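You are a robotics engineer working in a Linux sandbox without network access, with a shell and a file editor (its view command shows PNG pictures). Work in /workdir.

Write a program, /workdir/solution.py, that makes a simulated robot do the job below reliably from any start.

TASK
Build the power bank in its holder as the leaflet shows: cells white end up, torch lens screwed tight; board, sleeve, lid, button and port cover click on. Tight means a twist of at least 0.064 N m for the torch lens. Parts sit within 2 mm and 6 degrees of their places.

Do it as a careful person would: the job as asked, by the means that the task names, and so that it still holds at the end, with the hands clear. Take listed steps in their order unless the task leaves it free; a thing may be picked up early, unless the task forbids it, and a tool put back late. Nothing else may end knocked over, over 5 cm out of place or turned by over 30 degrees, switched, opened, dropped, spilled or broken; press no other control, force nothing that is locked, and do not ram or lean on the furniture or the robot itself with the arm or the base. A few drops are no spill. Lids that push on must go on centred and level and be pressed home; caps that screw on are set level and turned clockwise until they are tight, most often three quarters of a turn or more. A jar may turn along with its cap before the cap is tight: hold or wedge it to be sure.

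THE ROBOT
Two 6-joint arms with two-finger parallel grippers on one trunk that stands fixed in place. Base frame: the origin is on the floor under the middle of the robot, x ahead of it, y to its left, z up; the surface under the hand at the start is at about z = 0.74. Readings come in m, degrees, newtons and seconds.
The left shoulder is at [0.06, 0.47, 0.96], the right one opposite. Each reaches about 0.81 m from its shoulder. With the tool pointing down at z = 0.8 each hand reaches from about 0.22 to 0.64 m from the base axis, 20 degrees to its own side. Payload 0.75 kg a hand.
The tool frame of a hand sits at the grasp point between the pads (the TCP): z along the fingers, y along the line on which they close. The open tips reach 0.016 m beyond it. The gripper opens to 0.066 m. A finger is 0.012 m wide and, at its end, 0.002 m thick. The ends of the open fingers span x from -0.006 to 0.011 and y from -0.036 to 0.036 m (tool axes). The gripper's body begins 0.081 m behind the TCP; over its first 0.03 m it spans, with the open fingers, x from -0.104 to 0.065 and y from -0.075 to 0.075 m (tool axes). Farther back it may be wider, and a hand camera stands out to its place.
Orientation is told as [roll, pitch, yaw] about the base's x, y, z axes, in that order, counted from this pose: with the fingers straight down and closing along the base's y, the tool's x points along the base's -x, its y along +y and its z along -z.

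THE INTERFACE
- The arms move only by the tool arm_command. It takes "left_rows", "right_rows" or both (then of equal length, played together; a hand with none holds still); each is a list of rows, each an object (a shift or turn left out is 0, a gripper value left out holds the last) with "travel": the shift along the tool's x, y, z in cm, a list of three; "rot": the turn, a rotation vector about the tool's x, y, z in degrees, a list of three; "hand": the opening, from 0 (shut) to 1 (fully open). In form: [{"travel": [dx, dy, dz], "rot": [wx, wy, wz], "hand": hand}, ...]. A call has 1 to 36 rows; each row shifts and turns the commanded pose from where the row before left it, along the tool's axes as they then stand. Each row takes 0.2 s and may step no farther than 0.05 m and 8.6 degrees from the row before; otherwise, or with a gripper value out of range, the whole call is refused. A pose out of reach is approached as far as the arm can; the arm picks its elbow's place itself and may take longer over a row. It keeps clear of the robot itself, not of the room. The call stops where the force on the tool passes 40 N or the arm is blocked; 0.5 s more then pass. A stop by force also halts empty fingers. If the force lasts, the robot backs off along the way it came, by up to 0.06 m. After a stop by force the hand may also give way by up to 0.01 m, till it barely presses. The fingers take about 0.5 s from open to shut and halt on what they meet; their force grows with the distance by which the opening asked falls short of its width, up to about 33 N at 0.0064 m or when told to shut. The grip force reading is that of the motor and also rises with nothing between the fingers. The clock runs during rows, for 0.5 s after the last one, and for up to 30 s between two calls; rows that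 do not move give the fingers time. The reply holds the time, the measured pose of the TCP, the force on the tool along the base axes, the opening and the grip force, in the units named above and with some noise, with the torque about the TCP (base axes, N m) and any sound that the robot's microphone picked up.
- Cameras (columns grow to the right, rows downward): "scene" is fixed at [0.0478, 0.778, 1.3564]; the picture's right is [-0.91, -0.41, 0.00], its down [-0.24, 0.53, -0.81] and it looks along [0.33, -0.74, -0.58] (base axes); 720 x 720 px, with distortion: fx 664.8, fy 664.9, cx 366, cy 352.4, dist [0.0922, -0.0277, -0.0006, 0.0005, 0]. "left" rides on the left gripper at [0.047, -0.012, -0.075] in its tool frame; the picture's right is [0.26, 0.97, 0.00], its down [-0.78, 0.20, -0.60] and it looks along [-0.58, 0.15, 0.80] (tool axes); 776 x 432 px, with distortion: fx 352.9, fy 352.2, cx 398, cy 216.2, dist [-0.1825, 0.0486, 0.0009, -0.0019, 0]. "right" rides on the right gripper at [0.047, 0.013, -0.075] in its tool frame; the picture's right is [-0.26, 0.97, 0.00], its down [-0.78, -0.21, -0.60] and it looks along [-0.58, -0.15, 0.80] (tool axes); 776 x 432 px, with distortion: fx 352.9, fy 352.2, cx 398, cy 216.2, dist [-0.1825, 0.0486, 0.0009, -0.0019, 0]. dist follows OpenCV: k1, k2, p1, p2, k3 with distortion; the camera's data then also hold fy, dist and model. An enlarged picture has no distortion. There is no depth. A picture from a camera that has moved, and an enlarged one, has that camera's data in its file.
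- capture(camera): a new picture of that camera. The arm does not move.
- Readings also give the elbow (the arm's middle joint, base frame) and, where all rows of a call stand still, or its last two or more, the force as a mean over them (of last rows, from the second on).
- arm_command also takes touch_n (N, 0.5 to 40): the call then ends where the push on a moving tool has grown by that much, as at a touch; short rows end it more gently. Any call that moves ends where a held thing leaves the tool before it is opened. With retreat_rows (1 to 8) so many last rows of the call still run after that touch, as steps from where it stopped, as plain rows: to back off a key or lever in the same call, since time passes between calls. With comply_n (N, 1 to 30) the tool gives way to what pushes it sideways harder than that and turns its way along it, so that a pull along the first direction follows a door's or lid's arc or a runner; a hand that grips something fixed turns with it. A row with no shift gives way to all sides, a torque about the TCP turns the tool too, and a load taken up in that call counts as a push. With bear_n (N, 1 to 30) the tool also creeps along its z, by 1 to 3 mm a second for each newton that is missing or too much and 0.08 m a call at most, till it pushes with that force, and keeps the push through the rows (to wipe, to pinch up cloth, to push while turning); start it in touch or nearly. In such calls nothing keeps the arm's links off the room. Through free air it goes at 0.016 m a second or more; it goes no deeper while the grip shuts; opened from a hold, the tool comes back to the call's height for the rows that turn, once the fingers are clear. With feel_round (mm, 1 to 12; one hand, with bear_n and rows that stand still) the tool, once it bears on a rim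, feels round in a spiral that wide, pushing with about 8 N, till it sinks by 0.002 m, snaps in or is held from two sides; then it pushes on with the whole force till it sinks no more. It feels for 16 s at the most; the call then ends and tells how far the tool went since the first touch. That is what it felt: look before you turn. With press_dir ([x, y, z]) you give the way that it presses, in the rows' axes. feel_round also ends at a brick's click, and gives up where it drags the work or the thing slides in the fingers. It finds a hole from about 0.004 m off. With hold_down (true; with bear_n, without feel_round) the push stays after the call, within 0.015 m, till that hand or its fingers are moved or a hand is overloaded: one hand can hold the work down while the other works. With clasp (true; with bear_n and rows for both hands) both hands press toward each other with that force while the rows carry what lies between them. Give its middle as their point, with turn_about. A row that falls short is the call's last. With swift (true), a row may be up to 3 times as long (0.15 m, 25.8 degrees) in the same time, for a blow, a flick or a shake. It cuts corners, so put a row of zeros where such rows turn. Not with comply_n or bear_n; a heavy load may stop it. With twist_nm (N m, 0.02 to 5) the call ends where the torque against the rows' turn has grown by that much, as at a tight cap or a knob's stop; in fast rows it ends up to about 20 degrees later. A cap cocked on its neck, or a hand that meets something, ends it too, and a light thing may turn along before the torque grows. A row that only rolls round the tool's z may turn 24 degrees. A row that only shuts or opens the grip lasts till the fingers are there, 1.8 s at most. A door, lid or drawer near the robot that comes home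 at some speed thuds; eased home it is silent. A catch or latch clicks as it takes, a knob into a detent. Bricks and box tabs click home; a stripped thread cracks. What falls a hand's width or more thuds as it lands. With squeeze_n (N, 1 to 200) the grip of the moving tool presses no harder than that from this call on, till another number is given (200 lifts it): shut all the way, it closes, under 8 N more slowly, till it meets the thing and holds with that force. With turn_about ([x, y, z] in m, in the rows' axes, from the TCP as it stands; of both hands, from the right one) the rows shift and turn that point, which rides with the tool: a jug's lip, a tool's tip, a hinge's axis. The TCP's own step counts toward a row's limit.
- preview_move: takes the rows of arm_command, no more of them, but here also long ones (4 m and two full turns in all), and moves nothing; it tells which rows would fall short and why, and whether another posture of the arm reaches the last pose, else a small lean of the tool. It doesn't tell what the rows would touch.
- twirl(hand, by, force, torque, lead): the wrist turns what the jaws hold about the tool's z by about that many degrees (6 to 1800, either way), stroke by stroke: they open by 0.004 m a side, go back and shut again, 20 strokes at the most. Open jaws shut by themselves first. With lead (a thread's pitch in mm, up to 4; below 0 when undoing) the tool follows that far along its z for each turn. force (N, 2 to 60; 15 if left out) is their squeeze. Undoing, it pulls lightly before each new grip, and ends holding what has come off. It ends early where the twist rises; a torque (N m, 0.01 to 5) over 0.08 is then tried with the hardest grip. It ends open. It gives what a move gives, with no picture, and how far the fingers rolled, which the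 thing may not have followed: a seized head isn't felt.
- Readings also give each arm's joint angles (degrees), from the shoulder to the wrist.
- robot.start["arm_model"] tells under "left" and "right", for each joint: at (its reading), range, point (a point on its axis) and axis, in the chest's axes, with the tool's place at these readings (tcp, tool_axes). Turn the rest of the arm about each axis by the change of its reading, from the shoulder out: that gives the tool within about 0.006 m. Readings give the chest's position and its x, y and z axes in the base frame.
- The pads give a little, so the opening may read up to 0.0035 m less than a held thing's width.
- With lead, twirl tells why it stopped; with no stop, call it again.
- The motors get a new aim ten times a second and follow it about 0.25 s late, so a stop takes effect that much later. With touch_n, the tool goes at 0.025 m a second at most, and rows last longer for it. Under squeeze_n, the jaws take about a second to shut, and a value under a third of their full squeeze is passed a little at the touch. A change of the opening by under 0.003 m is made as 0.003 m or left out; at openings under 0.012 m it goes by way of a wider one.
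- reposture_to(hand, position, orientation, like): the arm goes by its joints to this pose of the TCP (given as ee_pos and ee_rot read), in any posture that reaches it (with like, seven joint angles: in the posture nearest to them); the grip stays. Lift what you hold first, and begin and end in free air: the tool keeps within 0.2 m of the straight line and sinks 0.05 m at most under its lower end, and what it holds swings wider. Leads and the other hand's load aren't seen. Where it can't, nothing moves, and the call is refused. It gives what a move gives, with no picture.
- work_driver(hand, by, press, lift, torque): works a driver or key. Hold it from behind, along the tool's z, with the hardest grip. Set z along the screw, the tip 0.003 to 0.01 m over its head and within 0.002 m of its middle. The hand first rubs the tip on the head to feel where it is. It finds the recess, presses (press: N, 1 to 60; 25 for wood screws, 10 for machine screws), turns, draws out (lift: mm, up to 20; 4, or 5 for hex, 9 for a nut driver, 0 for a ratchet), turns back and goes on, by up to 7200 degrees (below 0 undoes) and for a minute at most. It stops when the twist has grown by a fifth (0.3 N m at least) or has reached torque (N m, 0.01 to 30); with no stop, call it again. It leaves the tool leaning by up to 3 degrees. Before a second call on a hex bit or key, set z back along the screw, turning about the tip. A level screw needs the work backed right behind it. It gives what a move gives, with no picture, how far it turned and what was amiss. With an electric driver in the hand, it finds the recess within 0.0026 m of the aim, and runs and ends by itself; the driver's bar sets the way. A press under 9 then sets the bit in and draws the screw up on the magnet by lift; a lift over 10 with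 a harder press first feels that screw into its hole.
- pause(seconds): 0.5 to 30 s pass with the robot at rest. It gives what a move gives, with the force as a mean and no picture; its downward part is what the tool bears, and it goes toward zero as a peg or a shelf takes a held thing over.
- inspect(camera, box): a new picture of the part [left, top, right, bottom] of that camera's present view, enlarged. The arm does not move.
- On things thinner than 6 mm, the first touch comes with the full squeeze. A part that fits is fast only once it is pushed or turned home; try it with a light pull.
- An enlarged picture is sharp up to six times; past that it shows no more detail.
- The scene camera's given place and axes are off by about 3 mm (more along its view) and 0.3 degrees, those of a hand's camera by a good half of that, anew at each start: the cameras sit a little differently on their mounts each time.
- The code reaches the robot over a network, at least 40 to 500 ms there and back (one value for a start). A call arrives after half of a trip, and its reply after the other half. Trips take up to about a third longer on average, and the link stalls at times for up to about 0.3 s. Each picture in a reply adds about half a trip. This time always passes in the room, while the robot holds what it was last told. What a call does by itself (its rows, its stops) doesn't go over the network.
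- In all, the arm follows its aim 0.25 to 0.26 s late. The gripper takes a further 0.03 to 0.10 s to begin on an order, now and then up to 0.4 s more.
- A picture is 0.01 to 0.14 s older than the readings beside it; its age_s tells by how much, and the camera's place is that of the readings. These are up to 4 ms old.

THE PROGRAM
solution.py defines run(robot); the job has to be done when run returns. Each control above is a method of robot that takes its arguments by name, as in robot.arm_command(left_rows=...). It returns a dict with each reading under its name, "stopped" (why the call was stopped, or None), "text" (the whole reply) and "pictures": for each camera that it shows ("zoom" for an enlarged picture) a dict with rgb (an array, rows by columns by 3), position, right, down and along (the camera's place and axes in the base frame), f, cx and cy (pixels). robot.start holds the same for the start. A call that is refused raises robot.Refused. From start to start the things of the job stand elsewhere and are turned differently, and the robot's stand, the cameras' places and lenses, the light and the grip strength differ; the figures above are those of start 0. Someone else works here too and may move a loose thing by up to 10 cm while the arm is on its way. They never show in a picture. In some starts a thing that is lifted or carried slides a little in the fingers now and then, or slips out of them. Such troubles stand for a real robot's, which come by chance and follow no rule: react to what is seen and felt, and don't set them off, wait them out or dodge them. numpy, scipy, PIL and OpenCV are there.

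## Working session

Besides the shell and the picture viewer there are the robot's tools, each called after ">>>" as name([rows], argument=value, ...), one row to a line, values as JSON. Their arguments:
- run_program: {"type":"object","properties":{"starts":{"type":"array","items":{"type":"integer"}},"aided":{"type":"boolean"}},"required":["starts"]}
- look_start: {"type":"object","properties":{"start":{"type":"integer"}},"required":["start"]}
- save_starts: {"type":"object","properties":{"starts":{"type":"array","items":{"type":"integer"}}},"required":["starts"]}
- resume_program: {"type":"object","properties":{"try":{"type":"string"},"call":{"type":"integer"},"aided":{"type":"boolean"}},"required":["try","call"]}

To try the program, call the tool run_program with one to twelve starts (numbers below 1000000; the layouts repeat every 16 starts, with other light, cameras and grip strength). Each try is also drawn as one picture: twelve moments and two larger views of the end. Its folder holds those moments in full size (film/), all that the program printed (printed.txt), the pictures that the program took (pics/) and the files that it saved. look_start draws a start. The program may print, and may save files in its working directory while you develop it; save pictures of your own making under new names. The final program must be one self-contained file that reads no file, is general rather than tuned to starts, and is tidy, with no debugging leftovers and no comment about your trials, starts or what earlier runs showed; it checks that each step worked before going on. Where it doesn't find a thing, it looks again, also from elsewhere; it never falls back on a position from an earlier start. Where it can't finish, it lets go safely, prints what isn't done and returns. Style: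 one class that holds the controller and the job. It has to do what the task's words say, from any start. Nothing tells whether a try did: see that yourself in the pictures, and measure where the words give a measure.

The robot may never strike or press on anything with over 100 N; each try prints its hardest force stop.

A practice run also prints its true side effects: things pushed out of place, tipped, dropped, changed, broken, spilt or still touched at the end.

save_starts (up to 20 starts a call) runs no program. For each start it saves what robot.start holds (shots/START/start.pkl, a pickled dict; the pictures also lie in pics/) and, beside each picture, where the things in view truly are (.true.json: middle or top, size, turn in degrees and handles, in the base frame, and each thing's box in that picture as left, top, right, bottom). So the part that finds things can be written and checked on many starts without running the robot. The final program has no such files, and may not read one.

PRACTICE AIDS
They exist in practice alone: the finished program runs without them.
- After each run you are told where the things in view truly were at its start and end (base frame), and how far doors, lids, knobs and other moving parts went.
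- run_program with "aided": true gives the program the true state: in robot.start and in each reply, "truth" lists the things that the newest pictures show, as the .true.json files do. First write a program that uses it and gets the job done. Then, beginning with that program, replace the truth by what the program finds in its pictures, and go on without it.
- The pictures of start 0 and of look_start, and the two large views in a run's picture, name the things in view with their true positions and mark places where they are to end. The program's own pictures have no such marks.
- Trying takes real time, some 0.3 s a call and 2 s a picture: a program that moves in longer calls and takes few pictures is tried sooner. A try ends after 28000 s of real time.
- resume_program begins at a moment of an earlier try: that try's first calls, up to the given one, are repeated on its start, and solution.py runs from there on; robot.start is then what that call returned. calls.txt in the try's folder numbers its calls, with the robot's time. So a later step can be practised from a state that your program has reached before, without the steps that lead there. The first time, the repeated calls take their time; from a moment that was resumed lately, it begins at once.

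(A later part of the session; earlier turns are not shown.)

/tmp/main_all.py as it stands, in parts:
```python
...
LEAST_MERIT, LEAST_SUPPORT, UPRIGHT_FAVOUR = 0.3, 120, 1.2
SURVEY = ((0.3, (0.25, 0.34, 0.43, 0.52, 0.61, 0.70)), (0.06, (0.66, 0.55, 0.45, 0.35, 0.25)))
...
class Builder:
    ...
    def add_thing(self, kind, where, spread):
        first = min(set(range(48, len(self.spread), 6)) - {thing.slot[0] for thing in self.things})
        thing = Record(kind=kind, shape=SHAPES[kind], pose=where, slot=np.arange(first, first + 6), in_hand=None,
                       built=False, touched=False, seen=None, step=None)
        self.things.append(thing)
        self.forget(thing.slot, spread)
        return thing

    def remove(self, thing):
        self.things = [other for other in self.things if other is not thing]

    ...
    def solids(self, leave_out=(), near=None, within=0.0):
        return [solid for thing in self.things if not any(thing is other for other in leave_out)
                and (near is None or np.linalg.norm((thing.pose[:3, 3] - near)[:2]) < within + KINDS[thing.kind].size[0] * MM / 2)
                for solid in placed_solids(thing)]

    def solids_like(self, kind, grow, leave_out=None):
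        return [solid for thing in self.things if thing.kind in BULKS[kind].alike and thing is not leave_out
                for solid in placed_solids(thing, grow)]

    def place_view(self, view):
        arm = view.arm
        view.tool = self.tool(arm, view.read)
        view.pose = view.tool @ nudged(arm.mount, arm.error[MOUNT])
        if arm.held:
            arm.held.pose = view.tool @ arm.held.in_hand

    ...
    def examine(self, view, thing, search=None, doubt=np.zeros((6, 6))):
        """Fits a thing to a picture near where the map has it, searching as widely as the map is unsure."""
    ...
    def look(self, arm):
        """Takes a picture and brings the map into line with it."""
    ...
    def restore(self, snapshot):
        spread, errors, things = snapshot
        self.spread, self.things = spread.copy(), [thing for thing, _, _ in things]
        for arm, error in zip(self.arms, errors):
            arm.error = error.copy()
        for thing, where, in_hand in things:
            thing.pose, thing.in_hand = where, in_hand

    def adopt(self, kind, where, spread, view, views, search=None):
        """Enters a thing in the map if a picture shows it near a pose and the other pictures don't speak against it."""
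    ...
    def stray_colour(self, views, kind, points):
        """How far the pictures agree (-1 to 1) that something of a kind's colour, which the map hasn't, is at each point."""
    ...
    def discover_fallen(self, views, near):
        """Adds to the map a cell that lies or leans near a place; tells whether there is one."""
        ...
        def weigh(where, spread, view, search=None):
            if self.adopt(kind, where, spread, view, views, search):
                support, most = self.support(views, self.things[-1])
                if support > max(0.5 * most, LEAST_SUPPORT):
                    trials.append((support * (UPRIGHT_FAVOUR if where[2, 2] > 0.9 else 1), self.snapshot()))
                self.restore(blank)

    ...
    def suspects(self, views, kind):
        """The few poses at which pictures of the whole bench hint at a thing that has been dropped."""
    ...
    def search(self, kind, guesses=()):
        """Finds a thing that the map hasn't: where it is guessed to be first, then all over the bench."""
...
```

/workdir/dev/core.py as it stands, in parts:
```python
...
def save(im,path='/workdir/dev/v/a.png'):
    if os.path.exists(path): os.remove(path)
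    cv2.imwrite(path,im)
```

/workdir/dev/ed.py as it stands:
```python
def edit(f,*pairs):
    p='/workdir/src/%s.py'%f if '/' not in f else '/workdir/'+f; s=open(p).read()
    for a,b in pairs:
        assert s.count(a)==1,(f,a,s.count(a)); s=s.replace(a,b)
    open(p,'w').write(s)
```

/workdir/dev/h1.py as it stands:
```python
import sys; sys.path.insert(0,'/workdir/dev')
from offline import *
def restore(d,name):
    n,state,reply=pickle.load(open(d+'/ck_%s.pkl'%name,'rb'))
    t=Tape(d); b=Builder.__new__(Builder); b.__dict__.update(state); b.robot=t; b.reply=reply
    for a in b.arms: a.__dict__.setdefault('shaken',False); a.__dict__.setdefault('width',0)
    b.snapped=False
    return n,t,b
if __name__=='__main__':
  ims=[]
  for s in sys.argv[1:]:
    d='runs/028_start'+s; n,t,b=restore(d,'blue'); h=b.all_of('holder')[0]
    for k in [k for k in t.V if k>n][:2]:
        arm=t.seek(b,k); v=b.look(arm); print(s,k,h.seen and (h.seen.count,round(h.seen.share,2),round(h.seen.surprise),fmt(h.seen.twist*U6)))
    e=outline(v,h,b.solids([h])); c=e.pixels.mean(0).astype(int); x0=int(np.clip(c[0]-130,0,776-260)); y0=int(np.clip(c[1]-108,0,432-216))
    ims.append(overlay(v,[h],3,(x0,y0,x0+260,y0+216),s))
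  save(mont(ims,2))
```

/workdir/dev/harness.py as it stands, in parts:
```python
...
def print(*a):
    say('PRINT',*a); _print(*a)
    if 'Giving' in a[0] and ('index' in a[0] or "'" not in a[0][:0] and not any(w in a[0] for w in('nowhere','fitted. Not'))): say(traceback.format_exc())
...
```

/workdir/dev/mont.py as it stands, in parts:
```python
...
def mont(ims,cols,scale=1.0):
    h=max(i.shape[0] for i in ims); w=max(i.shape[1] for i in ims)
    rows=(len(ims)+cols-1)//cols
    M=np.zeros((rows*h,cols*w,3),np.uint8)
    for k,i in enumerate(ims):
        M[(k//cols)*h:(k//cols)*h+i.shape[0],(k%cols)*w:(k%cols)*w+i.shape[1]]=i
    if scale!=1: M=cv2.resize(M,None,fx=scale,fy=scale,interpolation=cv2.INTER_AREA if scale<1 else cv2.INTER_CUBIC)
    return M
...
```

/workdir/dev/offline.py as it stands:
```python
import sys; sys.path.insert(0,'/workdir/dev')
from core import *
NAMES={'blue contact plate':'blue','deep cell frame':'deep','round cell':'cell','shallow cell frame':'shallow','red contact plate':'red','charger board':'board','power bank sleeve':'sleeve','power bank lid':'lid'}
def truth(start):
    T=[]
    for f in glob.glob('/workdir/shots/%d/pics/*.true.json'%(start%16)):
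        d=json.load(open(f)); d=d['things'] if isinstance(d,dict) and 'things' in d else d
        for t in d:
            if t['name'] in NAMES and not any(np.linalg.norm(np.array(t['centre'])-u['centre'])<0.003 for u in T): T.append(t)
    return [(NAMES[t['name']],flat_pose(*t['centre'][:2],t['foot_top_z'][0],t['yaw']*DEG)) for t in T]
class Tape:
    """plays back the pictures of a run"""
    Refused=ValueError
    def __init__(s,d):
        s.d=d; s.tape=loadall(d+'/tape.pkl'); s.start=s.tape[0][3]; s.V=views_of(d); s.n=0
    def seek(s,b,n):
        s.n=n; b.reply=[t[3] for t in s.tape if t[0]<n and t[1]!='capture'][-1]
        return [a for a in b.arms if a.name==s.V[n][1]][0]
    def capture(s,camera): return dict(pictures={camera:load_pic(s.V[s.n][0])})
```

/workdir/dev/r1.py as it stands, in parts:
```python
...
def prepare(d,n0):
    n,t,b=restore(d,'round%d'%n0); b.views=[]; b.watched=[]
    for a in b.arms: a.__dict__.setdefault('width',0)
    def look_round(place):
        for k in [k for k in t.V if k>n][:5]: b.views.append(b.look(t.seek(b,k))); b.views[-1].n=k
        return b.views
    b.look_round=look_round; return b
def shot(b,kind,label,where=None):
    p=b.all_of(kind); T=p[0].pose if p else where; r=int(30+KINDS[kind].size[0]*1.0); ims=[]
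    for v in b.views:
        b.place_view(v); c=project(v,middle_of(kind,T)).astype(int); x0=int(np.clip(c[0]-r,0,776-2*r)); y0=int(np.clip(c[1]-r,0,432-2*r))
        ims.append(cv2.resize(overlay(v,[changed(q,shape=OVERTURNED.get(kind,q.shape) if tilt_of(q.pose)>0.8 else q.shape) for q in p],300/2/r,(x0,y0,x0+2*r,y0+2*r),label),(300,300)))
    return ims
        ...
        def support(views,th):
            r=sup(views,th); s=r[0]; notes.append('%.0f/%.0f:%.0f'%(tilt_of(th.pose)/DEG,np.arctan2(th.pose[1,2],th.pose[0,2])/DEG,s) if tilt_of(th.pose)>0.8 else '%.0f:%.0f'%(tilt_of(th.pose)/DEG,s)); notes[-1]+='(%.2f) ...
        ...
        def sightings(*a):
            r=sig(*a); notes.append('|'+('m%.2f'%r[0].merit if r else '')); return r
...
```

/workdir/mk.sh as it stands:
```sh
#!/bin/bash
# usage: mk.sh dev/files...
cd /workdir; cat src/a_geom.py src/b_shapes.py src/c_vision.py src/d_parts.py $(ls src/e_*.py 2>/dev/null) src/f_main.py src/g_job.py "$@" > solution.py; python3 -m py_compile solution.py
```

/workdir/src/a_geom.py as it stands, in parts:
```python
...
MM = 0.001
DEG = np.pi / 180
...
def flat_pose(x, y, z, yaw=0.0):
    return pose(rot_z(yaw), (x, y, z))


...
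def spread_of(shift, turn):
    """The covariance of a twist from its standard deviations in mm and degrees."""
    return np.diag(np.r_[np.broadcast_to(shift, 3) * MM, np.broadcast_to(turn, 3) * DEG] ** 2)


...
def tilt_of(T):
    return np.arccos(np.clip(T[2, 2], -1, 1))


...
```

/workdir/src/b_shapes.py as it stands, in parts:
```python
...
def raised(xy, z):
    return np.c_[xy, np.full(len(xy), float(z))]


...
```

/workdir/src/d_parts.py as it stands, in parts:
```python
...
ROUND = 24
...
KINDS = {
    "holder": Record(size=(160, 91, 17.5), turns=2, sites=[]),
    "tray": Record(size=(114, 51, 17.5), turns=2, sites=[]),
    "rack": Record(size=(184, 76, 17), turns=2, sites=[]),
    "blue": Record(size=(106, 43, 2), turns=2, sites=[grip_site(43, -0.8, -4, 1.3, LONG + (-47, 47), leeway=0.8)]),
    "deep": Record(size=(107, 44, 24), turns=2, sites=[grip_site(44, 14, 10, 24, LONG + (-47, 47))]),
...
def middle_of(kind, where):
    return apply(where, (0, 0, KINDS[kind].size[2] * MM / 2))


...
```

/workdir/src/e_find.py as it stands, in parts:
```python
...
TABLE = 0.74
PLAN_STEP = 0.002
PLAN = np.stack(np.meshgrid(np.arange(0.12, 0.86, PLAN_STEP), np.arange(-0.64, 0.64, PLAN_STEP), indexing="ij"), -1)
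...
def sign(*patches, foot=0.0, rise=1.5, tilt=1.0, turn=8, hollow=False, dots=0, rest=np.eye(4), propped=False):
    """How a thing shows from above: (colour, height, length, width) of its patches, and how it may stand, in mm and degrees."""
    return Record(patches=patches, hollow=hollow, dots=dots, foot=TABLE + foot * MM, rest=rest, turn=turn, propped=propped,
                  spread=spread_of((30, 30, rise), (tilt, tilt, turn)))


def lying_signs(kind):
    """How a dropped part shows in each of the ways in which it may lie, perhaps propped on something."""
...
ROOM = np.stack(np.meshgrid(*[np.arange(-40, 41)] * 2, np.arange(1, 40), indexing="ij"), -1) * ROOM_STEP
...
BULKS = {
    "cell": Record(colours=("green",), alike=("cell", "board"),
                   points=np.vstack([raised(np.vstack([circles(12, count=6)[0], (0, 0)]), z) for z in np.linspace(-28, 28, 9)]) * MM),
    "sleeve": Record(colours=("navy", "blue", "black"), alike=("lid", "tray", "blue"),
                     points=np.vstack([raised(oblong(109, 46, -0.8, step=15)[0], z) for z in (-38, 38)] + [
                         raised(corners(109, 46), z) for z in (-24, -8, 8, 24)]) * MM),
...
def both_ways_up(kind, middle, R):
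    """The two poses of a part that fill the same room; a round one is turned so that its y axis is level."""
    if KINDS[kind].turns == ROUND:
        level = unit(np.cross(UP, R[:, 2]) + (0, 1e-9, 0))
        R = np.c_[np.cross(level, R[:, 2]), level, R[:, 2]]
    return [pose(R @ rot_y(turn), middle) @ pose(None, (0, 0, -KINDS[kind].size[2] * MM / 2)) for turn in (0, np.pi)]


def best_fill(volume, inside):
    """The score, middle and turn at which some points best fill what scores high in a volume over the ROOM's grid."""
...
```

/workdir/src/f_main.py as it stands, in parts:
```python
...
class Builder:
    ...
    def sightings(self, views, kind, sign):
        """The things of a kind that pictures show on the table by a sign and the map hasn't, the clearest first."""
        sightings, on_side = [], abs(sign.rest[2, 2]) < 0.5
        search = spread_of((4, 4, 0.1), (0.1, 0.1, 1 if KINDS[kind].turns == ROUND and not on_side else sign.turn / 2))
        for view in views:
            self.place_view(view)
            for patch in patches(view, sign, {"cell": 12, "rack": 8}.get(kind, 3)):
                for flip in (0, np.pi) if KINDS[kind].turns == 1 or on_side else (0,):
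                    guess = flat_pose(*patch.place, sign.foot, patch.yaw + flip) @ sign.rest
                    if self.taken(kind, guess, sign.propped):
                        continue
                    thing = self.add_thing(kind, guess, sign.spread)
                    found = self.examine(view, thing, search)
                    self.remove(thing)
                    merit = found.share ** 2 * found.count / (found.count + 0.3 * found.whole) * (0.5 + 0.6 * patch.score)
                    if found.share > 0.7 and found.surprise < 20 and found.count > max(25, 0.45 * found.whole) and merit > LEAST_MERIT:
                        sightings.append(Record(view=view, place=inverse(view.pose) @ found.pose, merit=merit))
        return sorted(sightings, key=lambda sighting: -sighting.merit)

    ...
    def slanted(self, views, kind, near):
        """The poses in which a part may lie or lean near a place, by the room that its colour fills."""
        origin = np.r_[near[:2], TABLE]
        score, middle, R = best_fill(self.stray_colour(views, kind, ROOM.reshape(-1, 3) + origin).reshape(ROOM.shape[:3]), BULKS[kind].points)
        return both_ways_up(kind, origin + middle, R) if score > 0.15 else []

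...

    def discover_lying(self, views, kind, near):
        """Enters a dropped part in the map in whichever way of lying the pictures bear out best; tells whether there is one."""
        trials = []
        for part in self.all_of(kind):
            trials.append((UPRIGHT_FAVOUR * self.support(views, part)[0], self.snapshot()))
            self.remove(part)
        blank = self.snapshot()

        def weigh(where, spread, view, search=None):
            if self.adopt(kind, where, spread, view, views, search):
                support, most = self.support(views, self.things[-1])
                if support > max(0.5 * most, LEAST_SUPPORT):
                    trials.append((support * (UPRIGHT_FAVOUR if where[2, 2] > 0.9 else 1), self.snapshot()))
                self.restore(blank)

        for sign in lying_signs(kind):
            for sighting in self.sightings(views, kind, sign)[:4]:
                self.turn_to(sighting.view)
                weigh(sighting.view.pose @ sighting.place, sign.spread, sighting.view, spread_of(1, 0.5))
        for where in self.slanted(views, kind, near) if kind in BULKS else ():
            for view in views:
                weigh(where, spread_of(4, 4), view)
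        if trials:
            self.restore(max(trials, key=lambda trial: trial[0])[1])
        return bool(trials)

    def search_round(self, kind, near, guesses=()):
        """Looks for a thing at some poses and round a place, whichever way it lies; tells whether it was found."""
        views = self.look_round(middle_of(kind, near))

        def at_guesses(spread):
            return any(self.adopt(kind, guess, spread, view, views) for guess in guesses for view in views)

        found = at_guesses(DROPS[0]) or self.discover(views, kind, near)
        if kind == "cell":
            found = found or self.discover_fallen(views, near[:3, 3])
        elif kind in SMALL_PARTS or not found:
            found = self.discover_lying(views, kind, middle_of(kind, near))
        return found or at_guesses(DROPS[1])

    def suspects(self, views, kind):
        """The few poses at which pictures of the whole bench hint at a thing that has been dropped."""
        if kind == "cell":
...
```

```bash
cd /workdir && sed -i 's/colours=("navy", "blue", "black")/colours=("navy", "blue")/' src/e_find.py && cat > dev/r8.py <<'E'
import sys; sys.path.insert(0,'/workdir/dev')
from r1 import *
ims=[]
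for a in sys.argv[1:]:
    s,n0=a.split(':'); d='runs/037_start'+s; b=prepare(d,int(n0)); kind='sleeve'
    L=open(d+'/log.txt').read(); m=re.search(r'^%s \d+s ROUND sleeve \[([^\]]*)\]'%n0,L,re.M); p=np.array(m.group(1).split()[:3],float)/1000
    views=b.look_round(None)
    origin=np.r_[p[:2],TABLE]; vol=b.stray_colour(views,kind,ROOM.reshape(-1,3)+origin).reshape(ROOM.shape[:3])
    sc,mid,R=best_fill(vol,BULKS[kind].points); print(a,'score %.2f'%sc,fmt((mid+origin)*1000),R[:,2])
    T=max(both_ways_up(kind,origin+mid,R),key=lambda T:T[2,2])
    for sp in ((3,3),(2,2),(1.5,1.5)):
        for v in views:
            b.place_view(v); th=b.add_thing(kind,T,spread_of(*sp)); f=b.examine(v,th); b.remove(th); T=f.pose
            print('  ',v.n,fmt(middle_of(kind,T)*1000),round(tilt_of(T)/DEG,1),'%.2f'%f.share)
    th=b.add_thing(kind,T,spread_of(1,1)); print(b.support(views,th)); ims+=shot(b,kind,a)
save(mont(ims,5))
E
python3 dev/r8.py 135:256 135:145 131:175
```

```text
135:256 score 0.49 [535.8 -321.8 783.5] [-0.12  0.   -0.99]
   258 [534.8 -320.1 783.1] 11.1 0.48
   260 [530.3 -322.1 786.0] 15.0 0.70
   262 [529.6 -321.7 786.1] 18.6 0.86
   264 [530.2 -322.4 787.0] 18.8 0.82
   266 [530.1 -322.3 787.0] 19.7 0.79
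   258 [529.7 -321.4 786.8] 18.5 0.83
   260 [530.4 -322.5 787.1] 19.3 0.84
   262 [529.6 -321.9 786.5] 18.6 0.86
   264 [530.2 -322.5 787.0] 18.8 0.81
   266 [530.2 -322.4 787.0] 19.6 0.79
   258 [529.7 -321.4 786.8] 18.5 0.82
   260 [530.4 -322.5 787.1] 19.3 0.84
   262 [529.6 -321.8 786.4] 18.6 0.85
   264 [530.2 -322.4 787.0] 18.8 0.81
   266 [530.1 -322.3 787.0] 19.7 0.79
(np.float64(1140.0), 2478)
135:145 score 0.52 [532.1 -322.6 786.1] [-0.23  0.   -0.97]
   148 [528.7 -322.2 787.9] 17.9 0.78
   151 [529.3 -321.9 787.2] 18.9 0.84
   153 [529.7 -321.6 787.8] 19.8 0.81
   156 [529.8 -321.6 787.0] 19.5 0.77
   159 [530.2 -322.3 787.0] 18.8 0.80
   148 [529.4 -321.2 786.4] 18.6 0.84
   151 [529.3 -321.9 787.1] 18.9 0.83
   153 [529.7 -321.7 787.8] 19.8 0.82
   156 [529.8 -321.6 787.0] 19.5 0.78
   159 [530.1 -322.3 787.1] 18.8 0.80
   148 [529.4 -321.2 786.4] 18.6 0.84
   151 [529.3 -321.9 787.2] 18.9 0.87
   153 [529.7 -321.6 787.8] 19.8 0.82
   156 [529.8 -321.6 787.1] 19.5 0.77
   159 [530.1 -322.3 787.1] 18.8 0.79
(np.float64(1003.0000000000001), 2209)
131:175 score 0.12 [309.7 104.9 787.5] [ 0.31 -0.02 -0.95]
   177 [309.0 112.6 787.6] 17.5 0.95
   179 [311.2 111.7 784.3] 18.5 0.71
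   182 [312.2 113.3 787.8] 21.0 0.98
   185 [311.0 112.1 787.4] 20.7 0.91
   188 [310.4 111.3 786.0] 20.9 0.91
   177 [311.4 112.4 788.0] 20.9 0.84
   179 [311.0 112.3 788.1] 20.5 0.99
   182 [312.2 113.3 787.8] 21.0 0.98
   185 [311.0 112.1 787.4] 20.7 0.91
   188 [310.5 111.4 786.3] 20.8 0.91
   177 [311.4 112.4 787.9] 20.8 0.84
   179 [311.0 112.5 788.0] 20.5 0.98
   182 [312.2 113.3 787.8] 21.0 0.98
   185 [311.0 112.1 787.4] 20.7 0.91
   188 [310.5 111.4 786.2] 20.9 0.91
(np.float64(965.9999999999999), 1272)
```

View /workdir/dev/v/a.png

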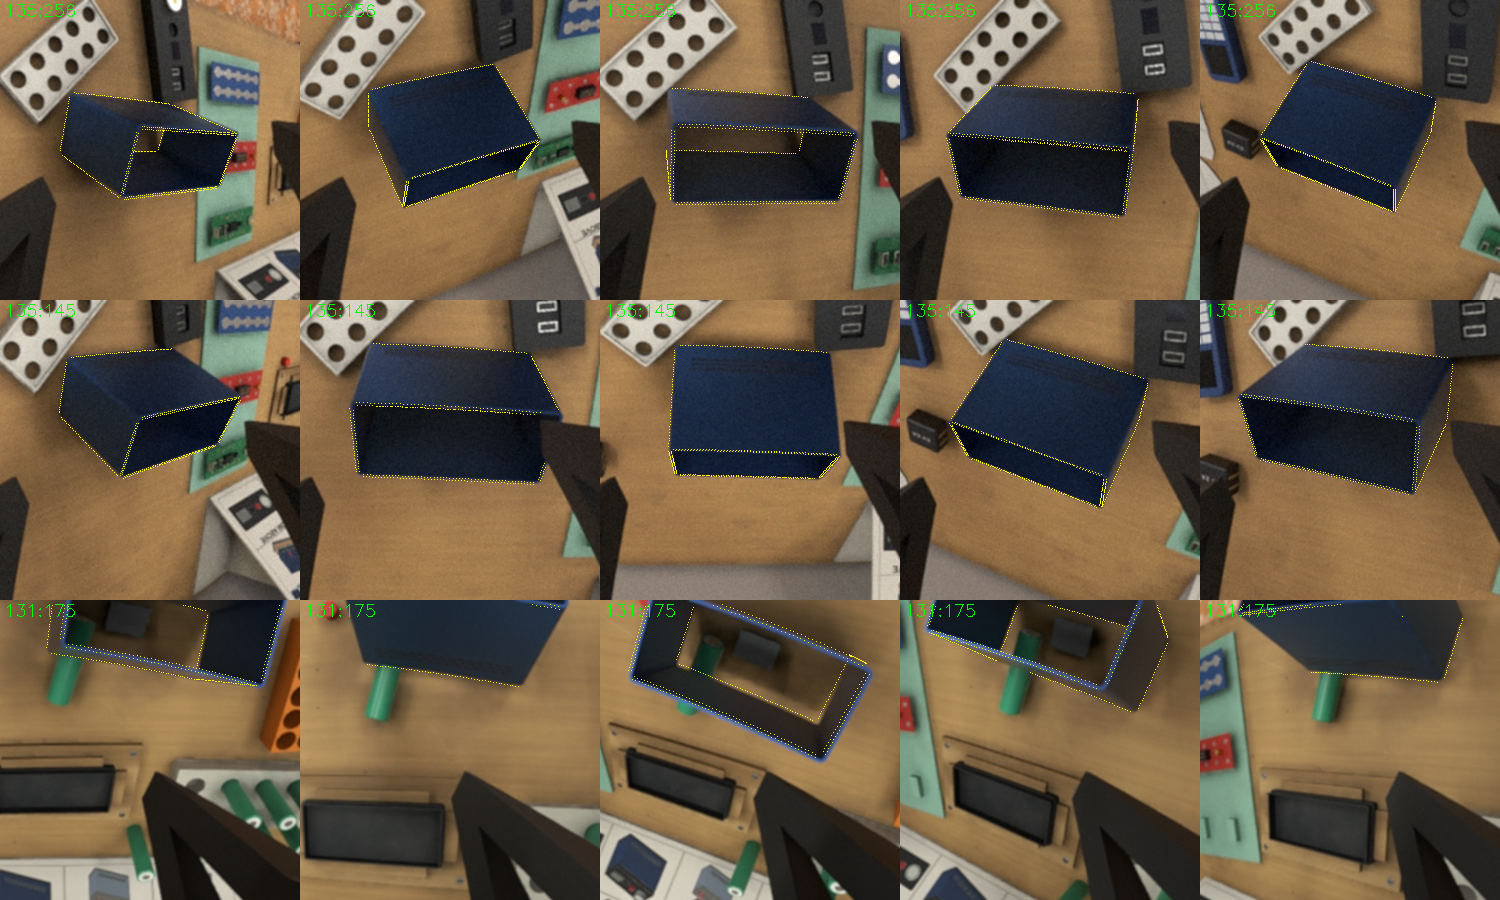

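```bash
cd /workdir && cat > /tmp/e2.py <<'E'
import sys; sys.path.insert(0,'/workdir/dev'); from ed import edit
edit('f_main',
("if score > 0.15 else []","if score > 0.1 else []"),
("if support > max(0.5 * most, LEAST_SUPPORT)","if support > max(0.42 * most, LEAST_SUPPORT)"),
('''        def weigh(where, spread, view, search=None):
            if self.adopt(kind, where, spread, view, views, search):
''','''        def weigh(where, spread, view):
            if self.adopt(kind, where, spread, view, views, spread_of(1, 0.5)):
'''),
("weigh(sighting.view.pose @ sighting.place, sign.spread, sighting.view, spread_of(1, 0.5))","weigh(sighting.view.pose @ sighting.place, sign.spread, sighting.view)"),
('''            for view in views:
                weigh(where, spread_of(4, 4), view)
''','''            weigh(self.refined(views, kind, where), spread_of(2, 2), views[-1])
'''),
('''    def discover_lying(self''','''    def refined(self, views, kind, where):
        """A rough pose of a thing that the map hasn't, drawn onto its edges by one picture after another."""
        for view in views * 2:
            self.place_view(view)
            thing = self.add_thing(kind, where, spread_of(3, 3))
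            where = self.examine(view, thing).pose
            self.remove(thing)
        return where

    def discover_lying(self'''),
('''        if kind == "cell":
            places = PLAN[::2, ::2]
            green = [self.stray_colour(views, kind, raised(places.reshape(-1, 2), TABLE + z)) for z in (0.009, 0.026)]
            best = uniform_filter(np.max(green, axis=0).reshape(places.shape[:2]), 5).argmax()
            return [flat_pose(*places.reshape(-1, 2)[best], TABLE)]
        poses = []
        for sighting in sorted([each for sign in lying_signs(kind) for each in self.sightings(views, kind, sign)], key=lambda s: -s.merit):
''','''        poses, signs = [], () if kind == "cell" else lying_signs(kind)
        if kind in BULKS:
            places, width = PLAN[::2, ::2], KINDS[kind].size[1] * MM
            filled = [self.stray_colour(views, kind, raised(places.reshape(-1, 2), TABLE + share * width)) for share in (0.5, 1.4)]
            best = uniform_filter(np.max(filled, axis=0).reshape(places.shape[:2]), int(width / PLAN_STEP / 2) + 1).argmax()
            poses.append(flat_pose(*places.reshape(-1, 2)[best], TABLE))
        for sighting in sorted([each for sign in signs for each in self.sightings(views, kind, sign)], key=lambda s: -s.merit):
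'''),
)
E
python3 /tmp/e2.py && ./mk.sh && cat > dev/r9.py <<'E'
import sys; sys.path.insert(0,'/workdir/dev')
from r1 import *
for d in sorted(glob.glob('runs/037_start*')):
    L=open(d+'/log.txt').read()
    for m in re.finditer(r'^(\d+) \d+s ROUND sleeve[^\n]*\n(?:(?!ROUND).)*?^(\d+) \d+s NOT FOUND(?:(?!ROUND).)*?^(\d+) \d+s SURVEY([^\n]*)',L,re.M|re.S):
        n0,n1,n2=map(int,m.groups()[:3])
        if "'sleeve'" not in m.group(4): continue
        n,t,b=restore(d,'round%d'%n0); b.watched=[]
        views=[b.look(t.seek(b,k)) for k in t.V if n1<k<=n2]
        c0=time.process_time(); print(d,n0,len(views),[fmt(middle_of('sleeve',T)*1000) for T in b.suspects(views,'sleeve')],'cpu %.0f'%(time.process_time()-c0),flush=True)
E
(python3 dev/r9.py > /tmp/r9.txt 2>&1 &) ; K=sleeve V=1 python3 dev/r1.py '037_start*' 2>&1 | cut -c1-260; cat /tmp/r9.txt
```

```text
037_121 sleeve 60 -> ('[604.7 -374.2 765.3]', 90) | was FOUND [581.4 -340.5 765.5] axis [ 0.57 -0.82 -0.01]  | 23s | | | |m0.70 90/-55:1196(0.70) 90/-55:1226(0.72) 90/-55:1265(0.75) 90/-55:1318(0.78) |
037_121 sleeve 134 -> None | was NOT FOUND  cpu 10 | 18s | | | | |m0.50
037_122 sleeve 60 -> ('[605.9 -290.9 793.0]', 13) | was FOUND [596.7 -290.8 753.0 0.2 13.0 172.7] cpu 7 | 19s | |m0.39 13:1482(0.65) | | |
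037_122 sleeve 107 -> ('[479.0 -340.2 780.6]', 0) | was FOUND [478.9 -340.2 739.6 -0.0 0.1 134.9] cpu 9 | 17s |m0.48 |m0.48 0:1136(0.56) 0:1118(0.55) | | |
037_122 sleeve 307 -> ('[433.5 -345.5 765.8]', 90) | was FOUND [468.5 -324.1 765.8] axis [-0.85 -0.52  0.  ]  | 16s | | | |m0.58 90/-149:715(0.80) 90/-149:712(0.80) 90/-149:720(0.81) 90/31:240(0.37) |m0.54
037_122 sleeve 383 -> None | was NOT FOUND  cpu 11 | 18s | | | | |
037_124 sleeve 61 -> None | was NOT FOUND  cpu 12 | 17s | | | | |
037_124 sleeve 125 -> ('[530.0 -293.3 776.1]', 74) | was NOT FOUND  cpu 9 | 17s | | | | | 74/-141:1495(0.80) 106/39:640(0.34)
037_125 sleeve 61 -> ('[441.9 -301.7 780.9]', 0) | was FOUND [441.9 -301.7 739.9 0.0 -0.0 30.7] cpu 4 | 3s |m0.44
037_125 sleeve 87 -> ('[435.9 -304.9 780.9]', 0) | was FOUND [435.9 -304.9 739.9 0.0 0.0 30.5] cpu 4 | 3s |m0.44
037_125 sleeve 177 -> ('[305.4 -293.6 765.5]', 91) | was FOUND [309.6 -334.4 766.1] axis [-0.1   0.99 -0.02]  | 14s | | | |m0.74 91/96:1201(0.71) 91/96:1201(0.71) 91/96:1199(0.71) 91/96:1192(0.71) |m0.36
037_125 sleeve 227 -> ('[333.5 -268.9 780.9]', 0) | was FOUND [333.4 -268.9 739.9 -0.1 0.1 -0.7] cpu 3 | 3s |m0.48
037_125 sleeve 253 -> ('[331.9 -280.6 781.0]', 0) | was FOUND [331.8 -280.8 740.0 -0.2 0.2 174.2] cpu 3 | 3s |m0.31
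037_127 sleeve 62 -> None | was NOT FOUND  cpu 11 | 23s | | | | |
037_127 sleeve 126 -> ('[662.0 -232.0 765.8]', 90) | was FOUND [638.7 -198.1 766.2] axis [ 0.57 -0.82 -0.01]  | 20s | | | |m0.73 90/-55:1512(0.87) 90/-55:1515(0.87) 90/-55:1512(0.87) 90/-55:1551(0.89) |
037_127 sleeve 141 -> ('[661.9 -232.0 766.1]', 91) | was FOUND [638.8 -198.2 765.8] axis [ 0.57 -0.82 -0.  ]  | 22s | | | |m0.72 90/-55:1512(0.87) 90/-55:1509(0.87) 90/-55:1509(0.87) 91/-55:1587(0.91) |
037_128 sleeve 60 -> ('[525.9 -178.1 765.5]', 90) | was FOUND [513.2 -217.1 765.5] axis [ 0.31  0.95 -0.  ]  | 16s | | | |m0.55 90/72:555(0.68) 90/72:552(0.68) 90/-108:401(0.55) |
037_128 sleeve 103 -> ('[694.6 -184.7 764.7]', 90) | was FOUND [720.5 -153.0 764.9] axis [-0.63 -0.77 -0.  ]  | 20s | | | |m0.67 90/-129:1104(0.73) 90/-129:1086(0.72) 90/51:464(0.30) 90/51:457(0.29) |
037_129 sleeve 61 -> ('[585.9 -255.2 780.7]', 0) | was FOUND [585.8 -255.3 739.7 -0.2 0.2 107.5] cpu 4 | 3s |m0.63
037_129 sleeve 86 -> ('[444.2 -312.4 779.4]', 92) | was FOUND [479.2 -291.3 781.1] axis [-0.85 -0.52 -0.04]  | 18s | | | |m0.66 93/-149:1268(0.77) 93/-149:1272(0.77) 92/-149:1284(0.78) 88/31:330(0.20) |m0.49 92/-149:1290(0.78) 88/31:327(0.20)
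037_129 sleeve 192 -> None | was NOT FOUND  cpu 11 | 18s | | | | |
037_130 sleeve 62 -> ('[504.6 -242.0 773.5]', 78) | was FOUND [543.0 -251.1 764.9] axis [-0.95  0.24  0.21]  | 20s | | | |m0.67 78/166:1144(0.64) | 102/-14:374(0.21) 78/166:1147(0.65)
037_130 sleeve 111 -> ('[485.7 -179.6 774.2]', 105) | was FOUND [506.3 -145.7 784.6] axis [-0.5  -0.83 -0.25]  | 15s | | | |m0.45 105/-121:603(0.74) |
037_130 sleeve 124 -> ('[485.8 -179.9 775.4]', 76) | was FOUND [506.2 -146.0 785.3] axis [-0.5  -0.83 -0.25]  | 21s | | | |m0.72 76/59:1386(0.86) 76/59:1419(0.88) 105/-121:339(0.21) | 76/59:1389(0.86) 105/-121:345(0.21)
037_131 sleeve 61 -> ('[602.3 -198.4 766.0]', 90) | was FOUND [561.6 -193.3 766.0] axis [ 0.99 -0.12  0.  ]  | 18s | | | |m0.59 90/-7:1102(0.60) 90/-7:1087(0.59) 90/-7:1018(0.56) 90/173:682(0.39) |
037_131 sleeve 100 -> ('[603.4 -198.3 766.5]', 91) | was FOUND [562.7 -193.2 767.1] axis [ 0.99 -0.13 -0.01]  | 15s | | | |m0.68 91/-7:1436(0.76) 91/-7:1460(0.77) 91/-7:1445(0.76) 90/-7:1427(0.75) |
037_131 sleeve 175 -> ('[310.3 111.9 787.8]', 21) | was NOT FOUND  cpu 11 | 17s | | | | | 158/-7:-93(-0.08) 21:952(0.75)
037_133 sleeve 61 -> ('[532.3 -407.3 780.3]', 95) | was FOUND [546.3 -368.9 783.5] axis [-0.34 -0.94 -0.08]  | 15s | | | |m0.37 95/-110:1066(0.79) |
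037_133 sleeve 111 -> ('[439.2 -278.3 781.1]', 0) | was FOUND [439.2 -278.4 740.1 -0.1 0.1 33.5] cpu 4 | 3s |m0.45
037_133 sleeve 163 -> ('[452.0 -252.8 781.4]', 0) | was FOUND [451.9 -252.9 740.4 -0.2 0.1 45.5] cpu 4 | 3s |m0.51
037_133 sleeve 186 -> ('[520.3 -294.4 780.7]', 0) | was FOUND [520.2 -294.5 739.7 -0.1 0.2 158.5] cpu 3 | 3s |m0.57
037_133 sleeve 209 -> ('[486.3 -306.4 781.2]', 0) | was FOUND [486.3 -306.5 740.2 -0.1 0.1 152.1] cpu 3 | 3s |m0.53
037_135 sleeve 60 -> None | was NOT FOUND  cpu 11 | 17s | | | | |
037_135 sleeve 122 -> ('[554.4 -238.8 788.7]', 8) | was FOUND [547.5 -239.7 747.8 -1.3 8.1 9.0] cpu 9 | 2s 
037_135 sleeve 145 -> ('[530.2 -322.2 787.1]', 19) | was NOT FOUND  cpu 9 | 15s | | | | | 161/177:629(0.35) 19:979(0.44)
037_135 sleeve 256 -> ('[529.5 -322.1 787.1]', 19) | was NOT FOUND  cpu 8 | 16s | |m0.30 | | | 161/178:701(0.37) 19:1135(0.46)
runs/037_start121 134 22 ['[616.0 48.0 781.0]'] cpu 32
runs/037_start122 383 22 ['[720.0 48.0 781.0]'] cpu 35
runs/037_start124 61 22 ['[612.0 48.0 781.0]', '[530.6 -293.6 776.2]'] cpu 29
runs/037_start124 125 22 ['[612.0 48.0 781.0]', '[527.8 -293.5 780.6]'] cpu 37
runs/037_start127 62 22 ['[640.0 -260.0 781.0]'] cpu 38
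runs/037_start129 192 22 ['[668.0 56.0 781.0]'] cpu 29
runs/037_start131 175 22 ['[600.0 24.0 781.0]'] cpu 27
runs/037_start135 60 22 ['[732.0 0.0 781.0]'] cpu 32
runs/037_start135 145 22 ['[488.0 -312.0 781.0]'] cpu 35
```

```bash
cd /workdir && python3 - <<'E'
import sys; sys.path.insert(0,'/workdir/dev'); from ed import edit
edit('f_main',("solids, alike = self.solids(), self.solids_like(kind, 1.5 * MM)","solids, alike = self.solids() + self.fixtures, self.solids_like(kind, 1.5 * MM)"))
E
./mk.sh; cat > dev/r10.py <<'E'
import sys; sys.path.insert(0,'/workdir/dev')
from r1 import *
for d in sorted(glob.glob('runs/03[1-6]_start*')):
    if not os.path.exists(d+'/log.txt'): continue
    L=open(d+'/log.txt').read()
    for m in re.finditer(r'^(\d+) \d+s ROUND cell \[([^\]]*)\](?:(?!ROUND).)*?^\d+ \d+s ((?:NOT )?FOUND[^\n]*)',L,re.M|re.S):
        n0=int(m.group(1)); p=np.array(m.group(2).split()[:3],float)/1000
        if 'axis' not in m.group(3) and 'NOT' not in m.group(3) or not os.path.exists(d+'/ck_round%d.pkl'%n0): continue
        b=prepare(d,n0); views=b.look_round(None); ok=b.discover_fallen(views,p); T=b.things[-1].pose
        print(d[5:],n0,(fmt(T[:3,3]*1000),T[:3,2]) if ok else None,'| was',m.group(3)[:70],flush=True)
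E
(python3 dev/r9.py > /tmp/r9.txt 2>&1 &) ; python3 dev/r10.py 2>&1 | cut -c1-200; sleep 100; cat /tmp/r9.txt
```

```text
Traceback (most recent call last):
  File "/workdir/dev/r10.py", line 9, in <module>
    b=prepare(d,n0); views=b.look_round(None); ok=b.discover_fallen(views,p); T=b.things[-1].pose
                           ~~~~~~~~~~~~^^^^^^
  File "/workdir/dev/r1.py", line 16, in look_round
    for k in [k for k in t.V if k>n][:5]: b.views.append(b.look(t.seek(b,k))); b.views[-1].n=k
                                                         ~~~~~~^^^^^^^^^^^^^
  File "/tmp/main_all.py", line 288, in look
    thing.seen = self.match(view, thing, any(thing is other for other in self.watched))
                 ~~~~~~~~~~^^^^^^^^^^^^^^^^^^^^^^^^^^^^^^^^^^^^^^^^^^^^^^^^^^^^^^^^^^^^
  File "/tmp/main_all.py", line 255, in match
    thing.touched &= found.share < 0.8 or found.count < 80
    ^^^^^^^^^^^^^
AttributeError: 'types.SimpleNamespace' object has no attribute 'touched'
runs/037_start121 134 22 ['[400.0 172.0 781.0]'] cpu 23
runs/037_start122 383 22 ['[680.0 48.0 781.0]'] cpu 24
runs/037_start124 61 22 ['[524.0 -268.0 781.0]'] cpu 25
```

```bash
cd /workdir && sed -i "s/    b.snapped=False/    b.snapped=False; b.__dict__.setdefault('least_gap',1.0)\n    for x in b.things: x.__dict__.setdefault('touched',False)/" dev/h1.py && python3 dev/r10.py 2>&1 | cut -c1-200; cat /tmp/r9.txt
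```

```text
032_start103 220 ('[613.0 218.8 777.4]', array([ 0.89, -0.03, -0.46])) | was FOUND [613.3 218.8 777.1] axis [ 0.89 -0.03 -0.46] cpu 8
032_start103 383 ('[671.7 217.6 748.0]', array([-0.92,  0.06,  0.38])) | was FOUND [613.5 221.2 772.5] axis [ 0.92 -0.06 -0.38] cpu 1
032_start99 342 ('[445.5 318.6 766.5]', array([ 0.01, -1.  ,  0.01])) | was FOUND [445.4 318.4 766.8] axis [ 0.01 -1.    0.01] cpu 7
036_start126 242 ('[417.2 265.2 766.9]', array([-0., -1.,  0.])) | was FOUND [416.5 265.2 766.9] axis [-0. -1.  0.] cpu 8
036_start128 236 ('[319.2 224.0 747.7]', array([ 0.98, -0.17, -0.  ])) | was FOUND [319.5 224.3 747.7] axis [ 0.98 -0.17 -0.  ] cpu 6
runs/037_start121 134 22 ['[400.0 172.0 781.0]'] cpu 23
runs/037_start122 383 22 ['[680.0 48.0 781.0]'] cpu 24
runs/037_start124 61 22 ['[524.0 -268.0 781.0]'] cpu 25
runs/037_start124 125 22 ['[520.0 -260.0 781.0]'] cpu 29
```

```bash
cd /workdir && pkill -f r9.py; cat dev/cap.py; ./mk.sh dev/harness.py dev/cap.py && (time python3 dev/dry.py 3) 2>&1 | tail -8; cp -r src old/src_0240
```

```text
CAP[0]=2400
left err [0.0 0.0 0.0 0.0 0.0 0.0] [0.0 0.0 0.0 0.0 0.0 0.0] [0.0 0.0 0.0 0.0 0.0 0.0] [0.0 0.0 0.0 0.0 0.0 0.0]
right err [0.0 0.0 0.0 0.0 0.0 0.0] [0.0 0.0 0.0 0.0 0.0 0.0] [0.0 0.0 0.0 0.0 0.0 0.0] [0.0 0.0 0.0 0.0 0.0 0.0]
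603 802s END cpu 28


real	0m26.725s
user	0m27.982s
sys	0m0.303s
```

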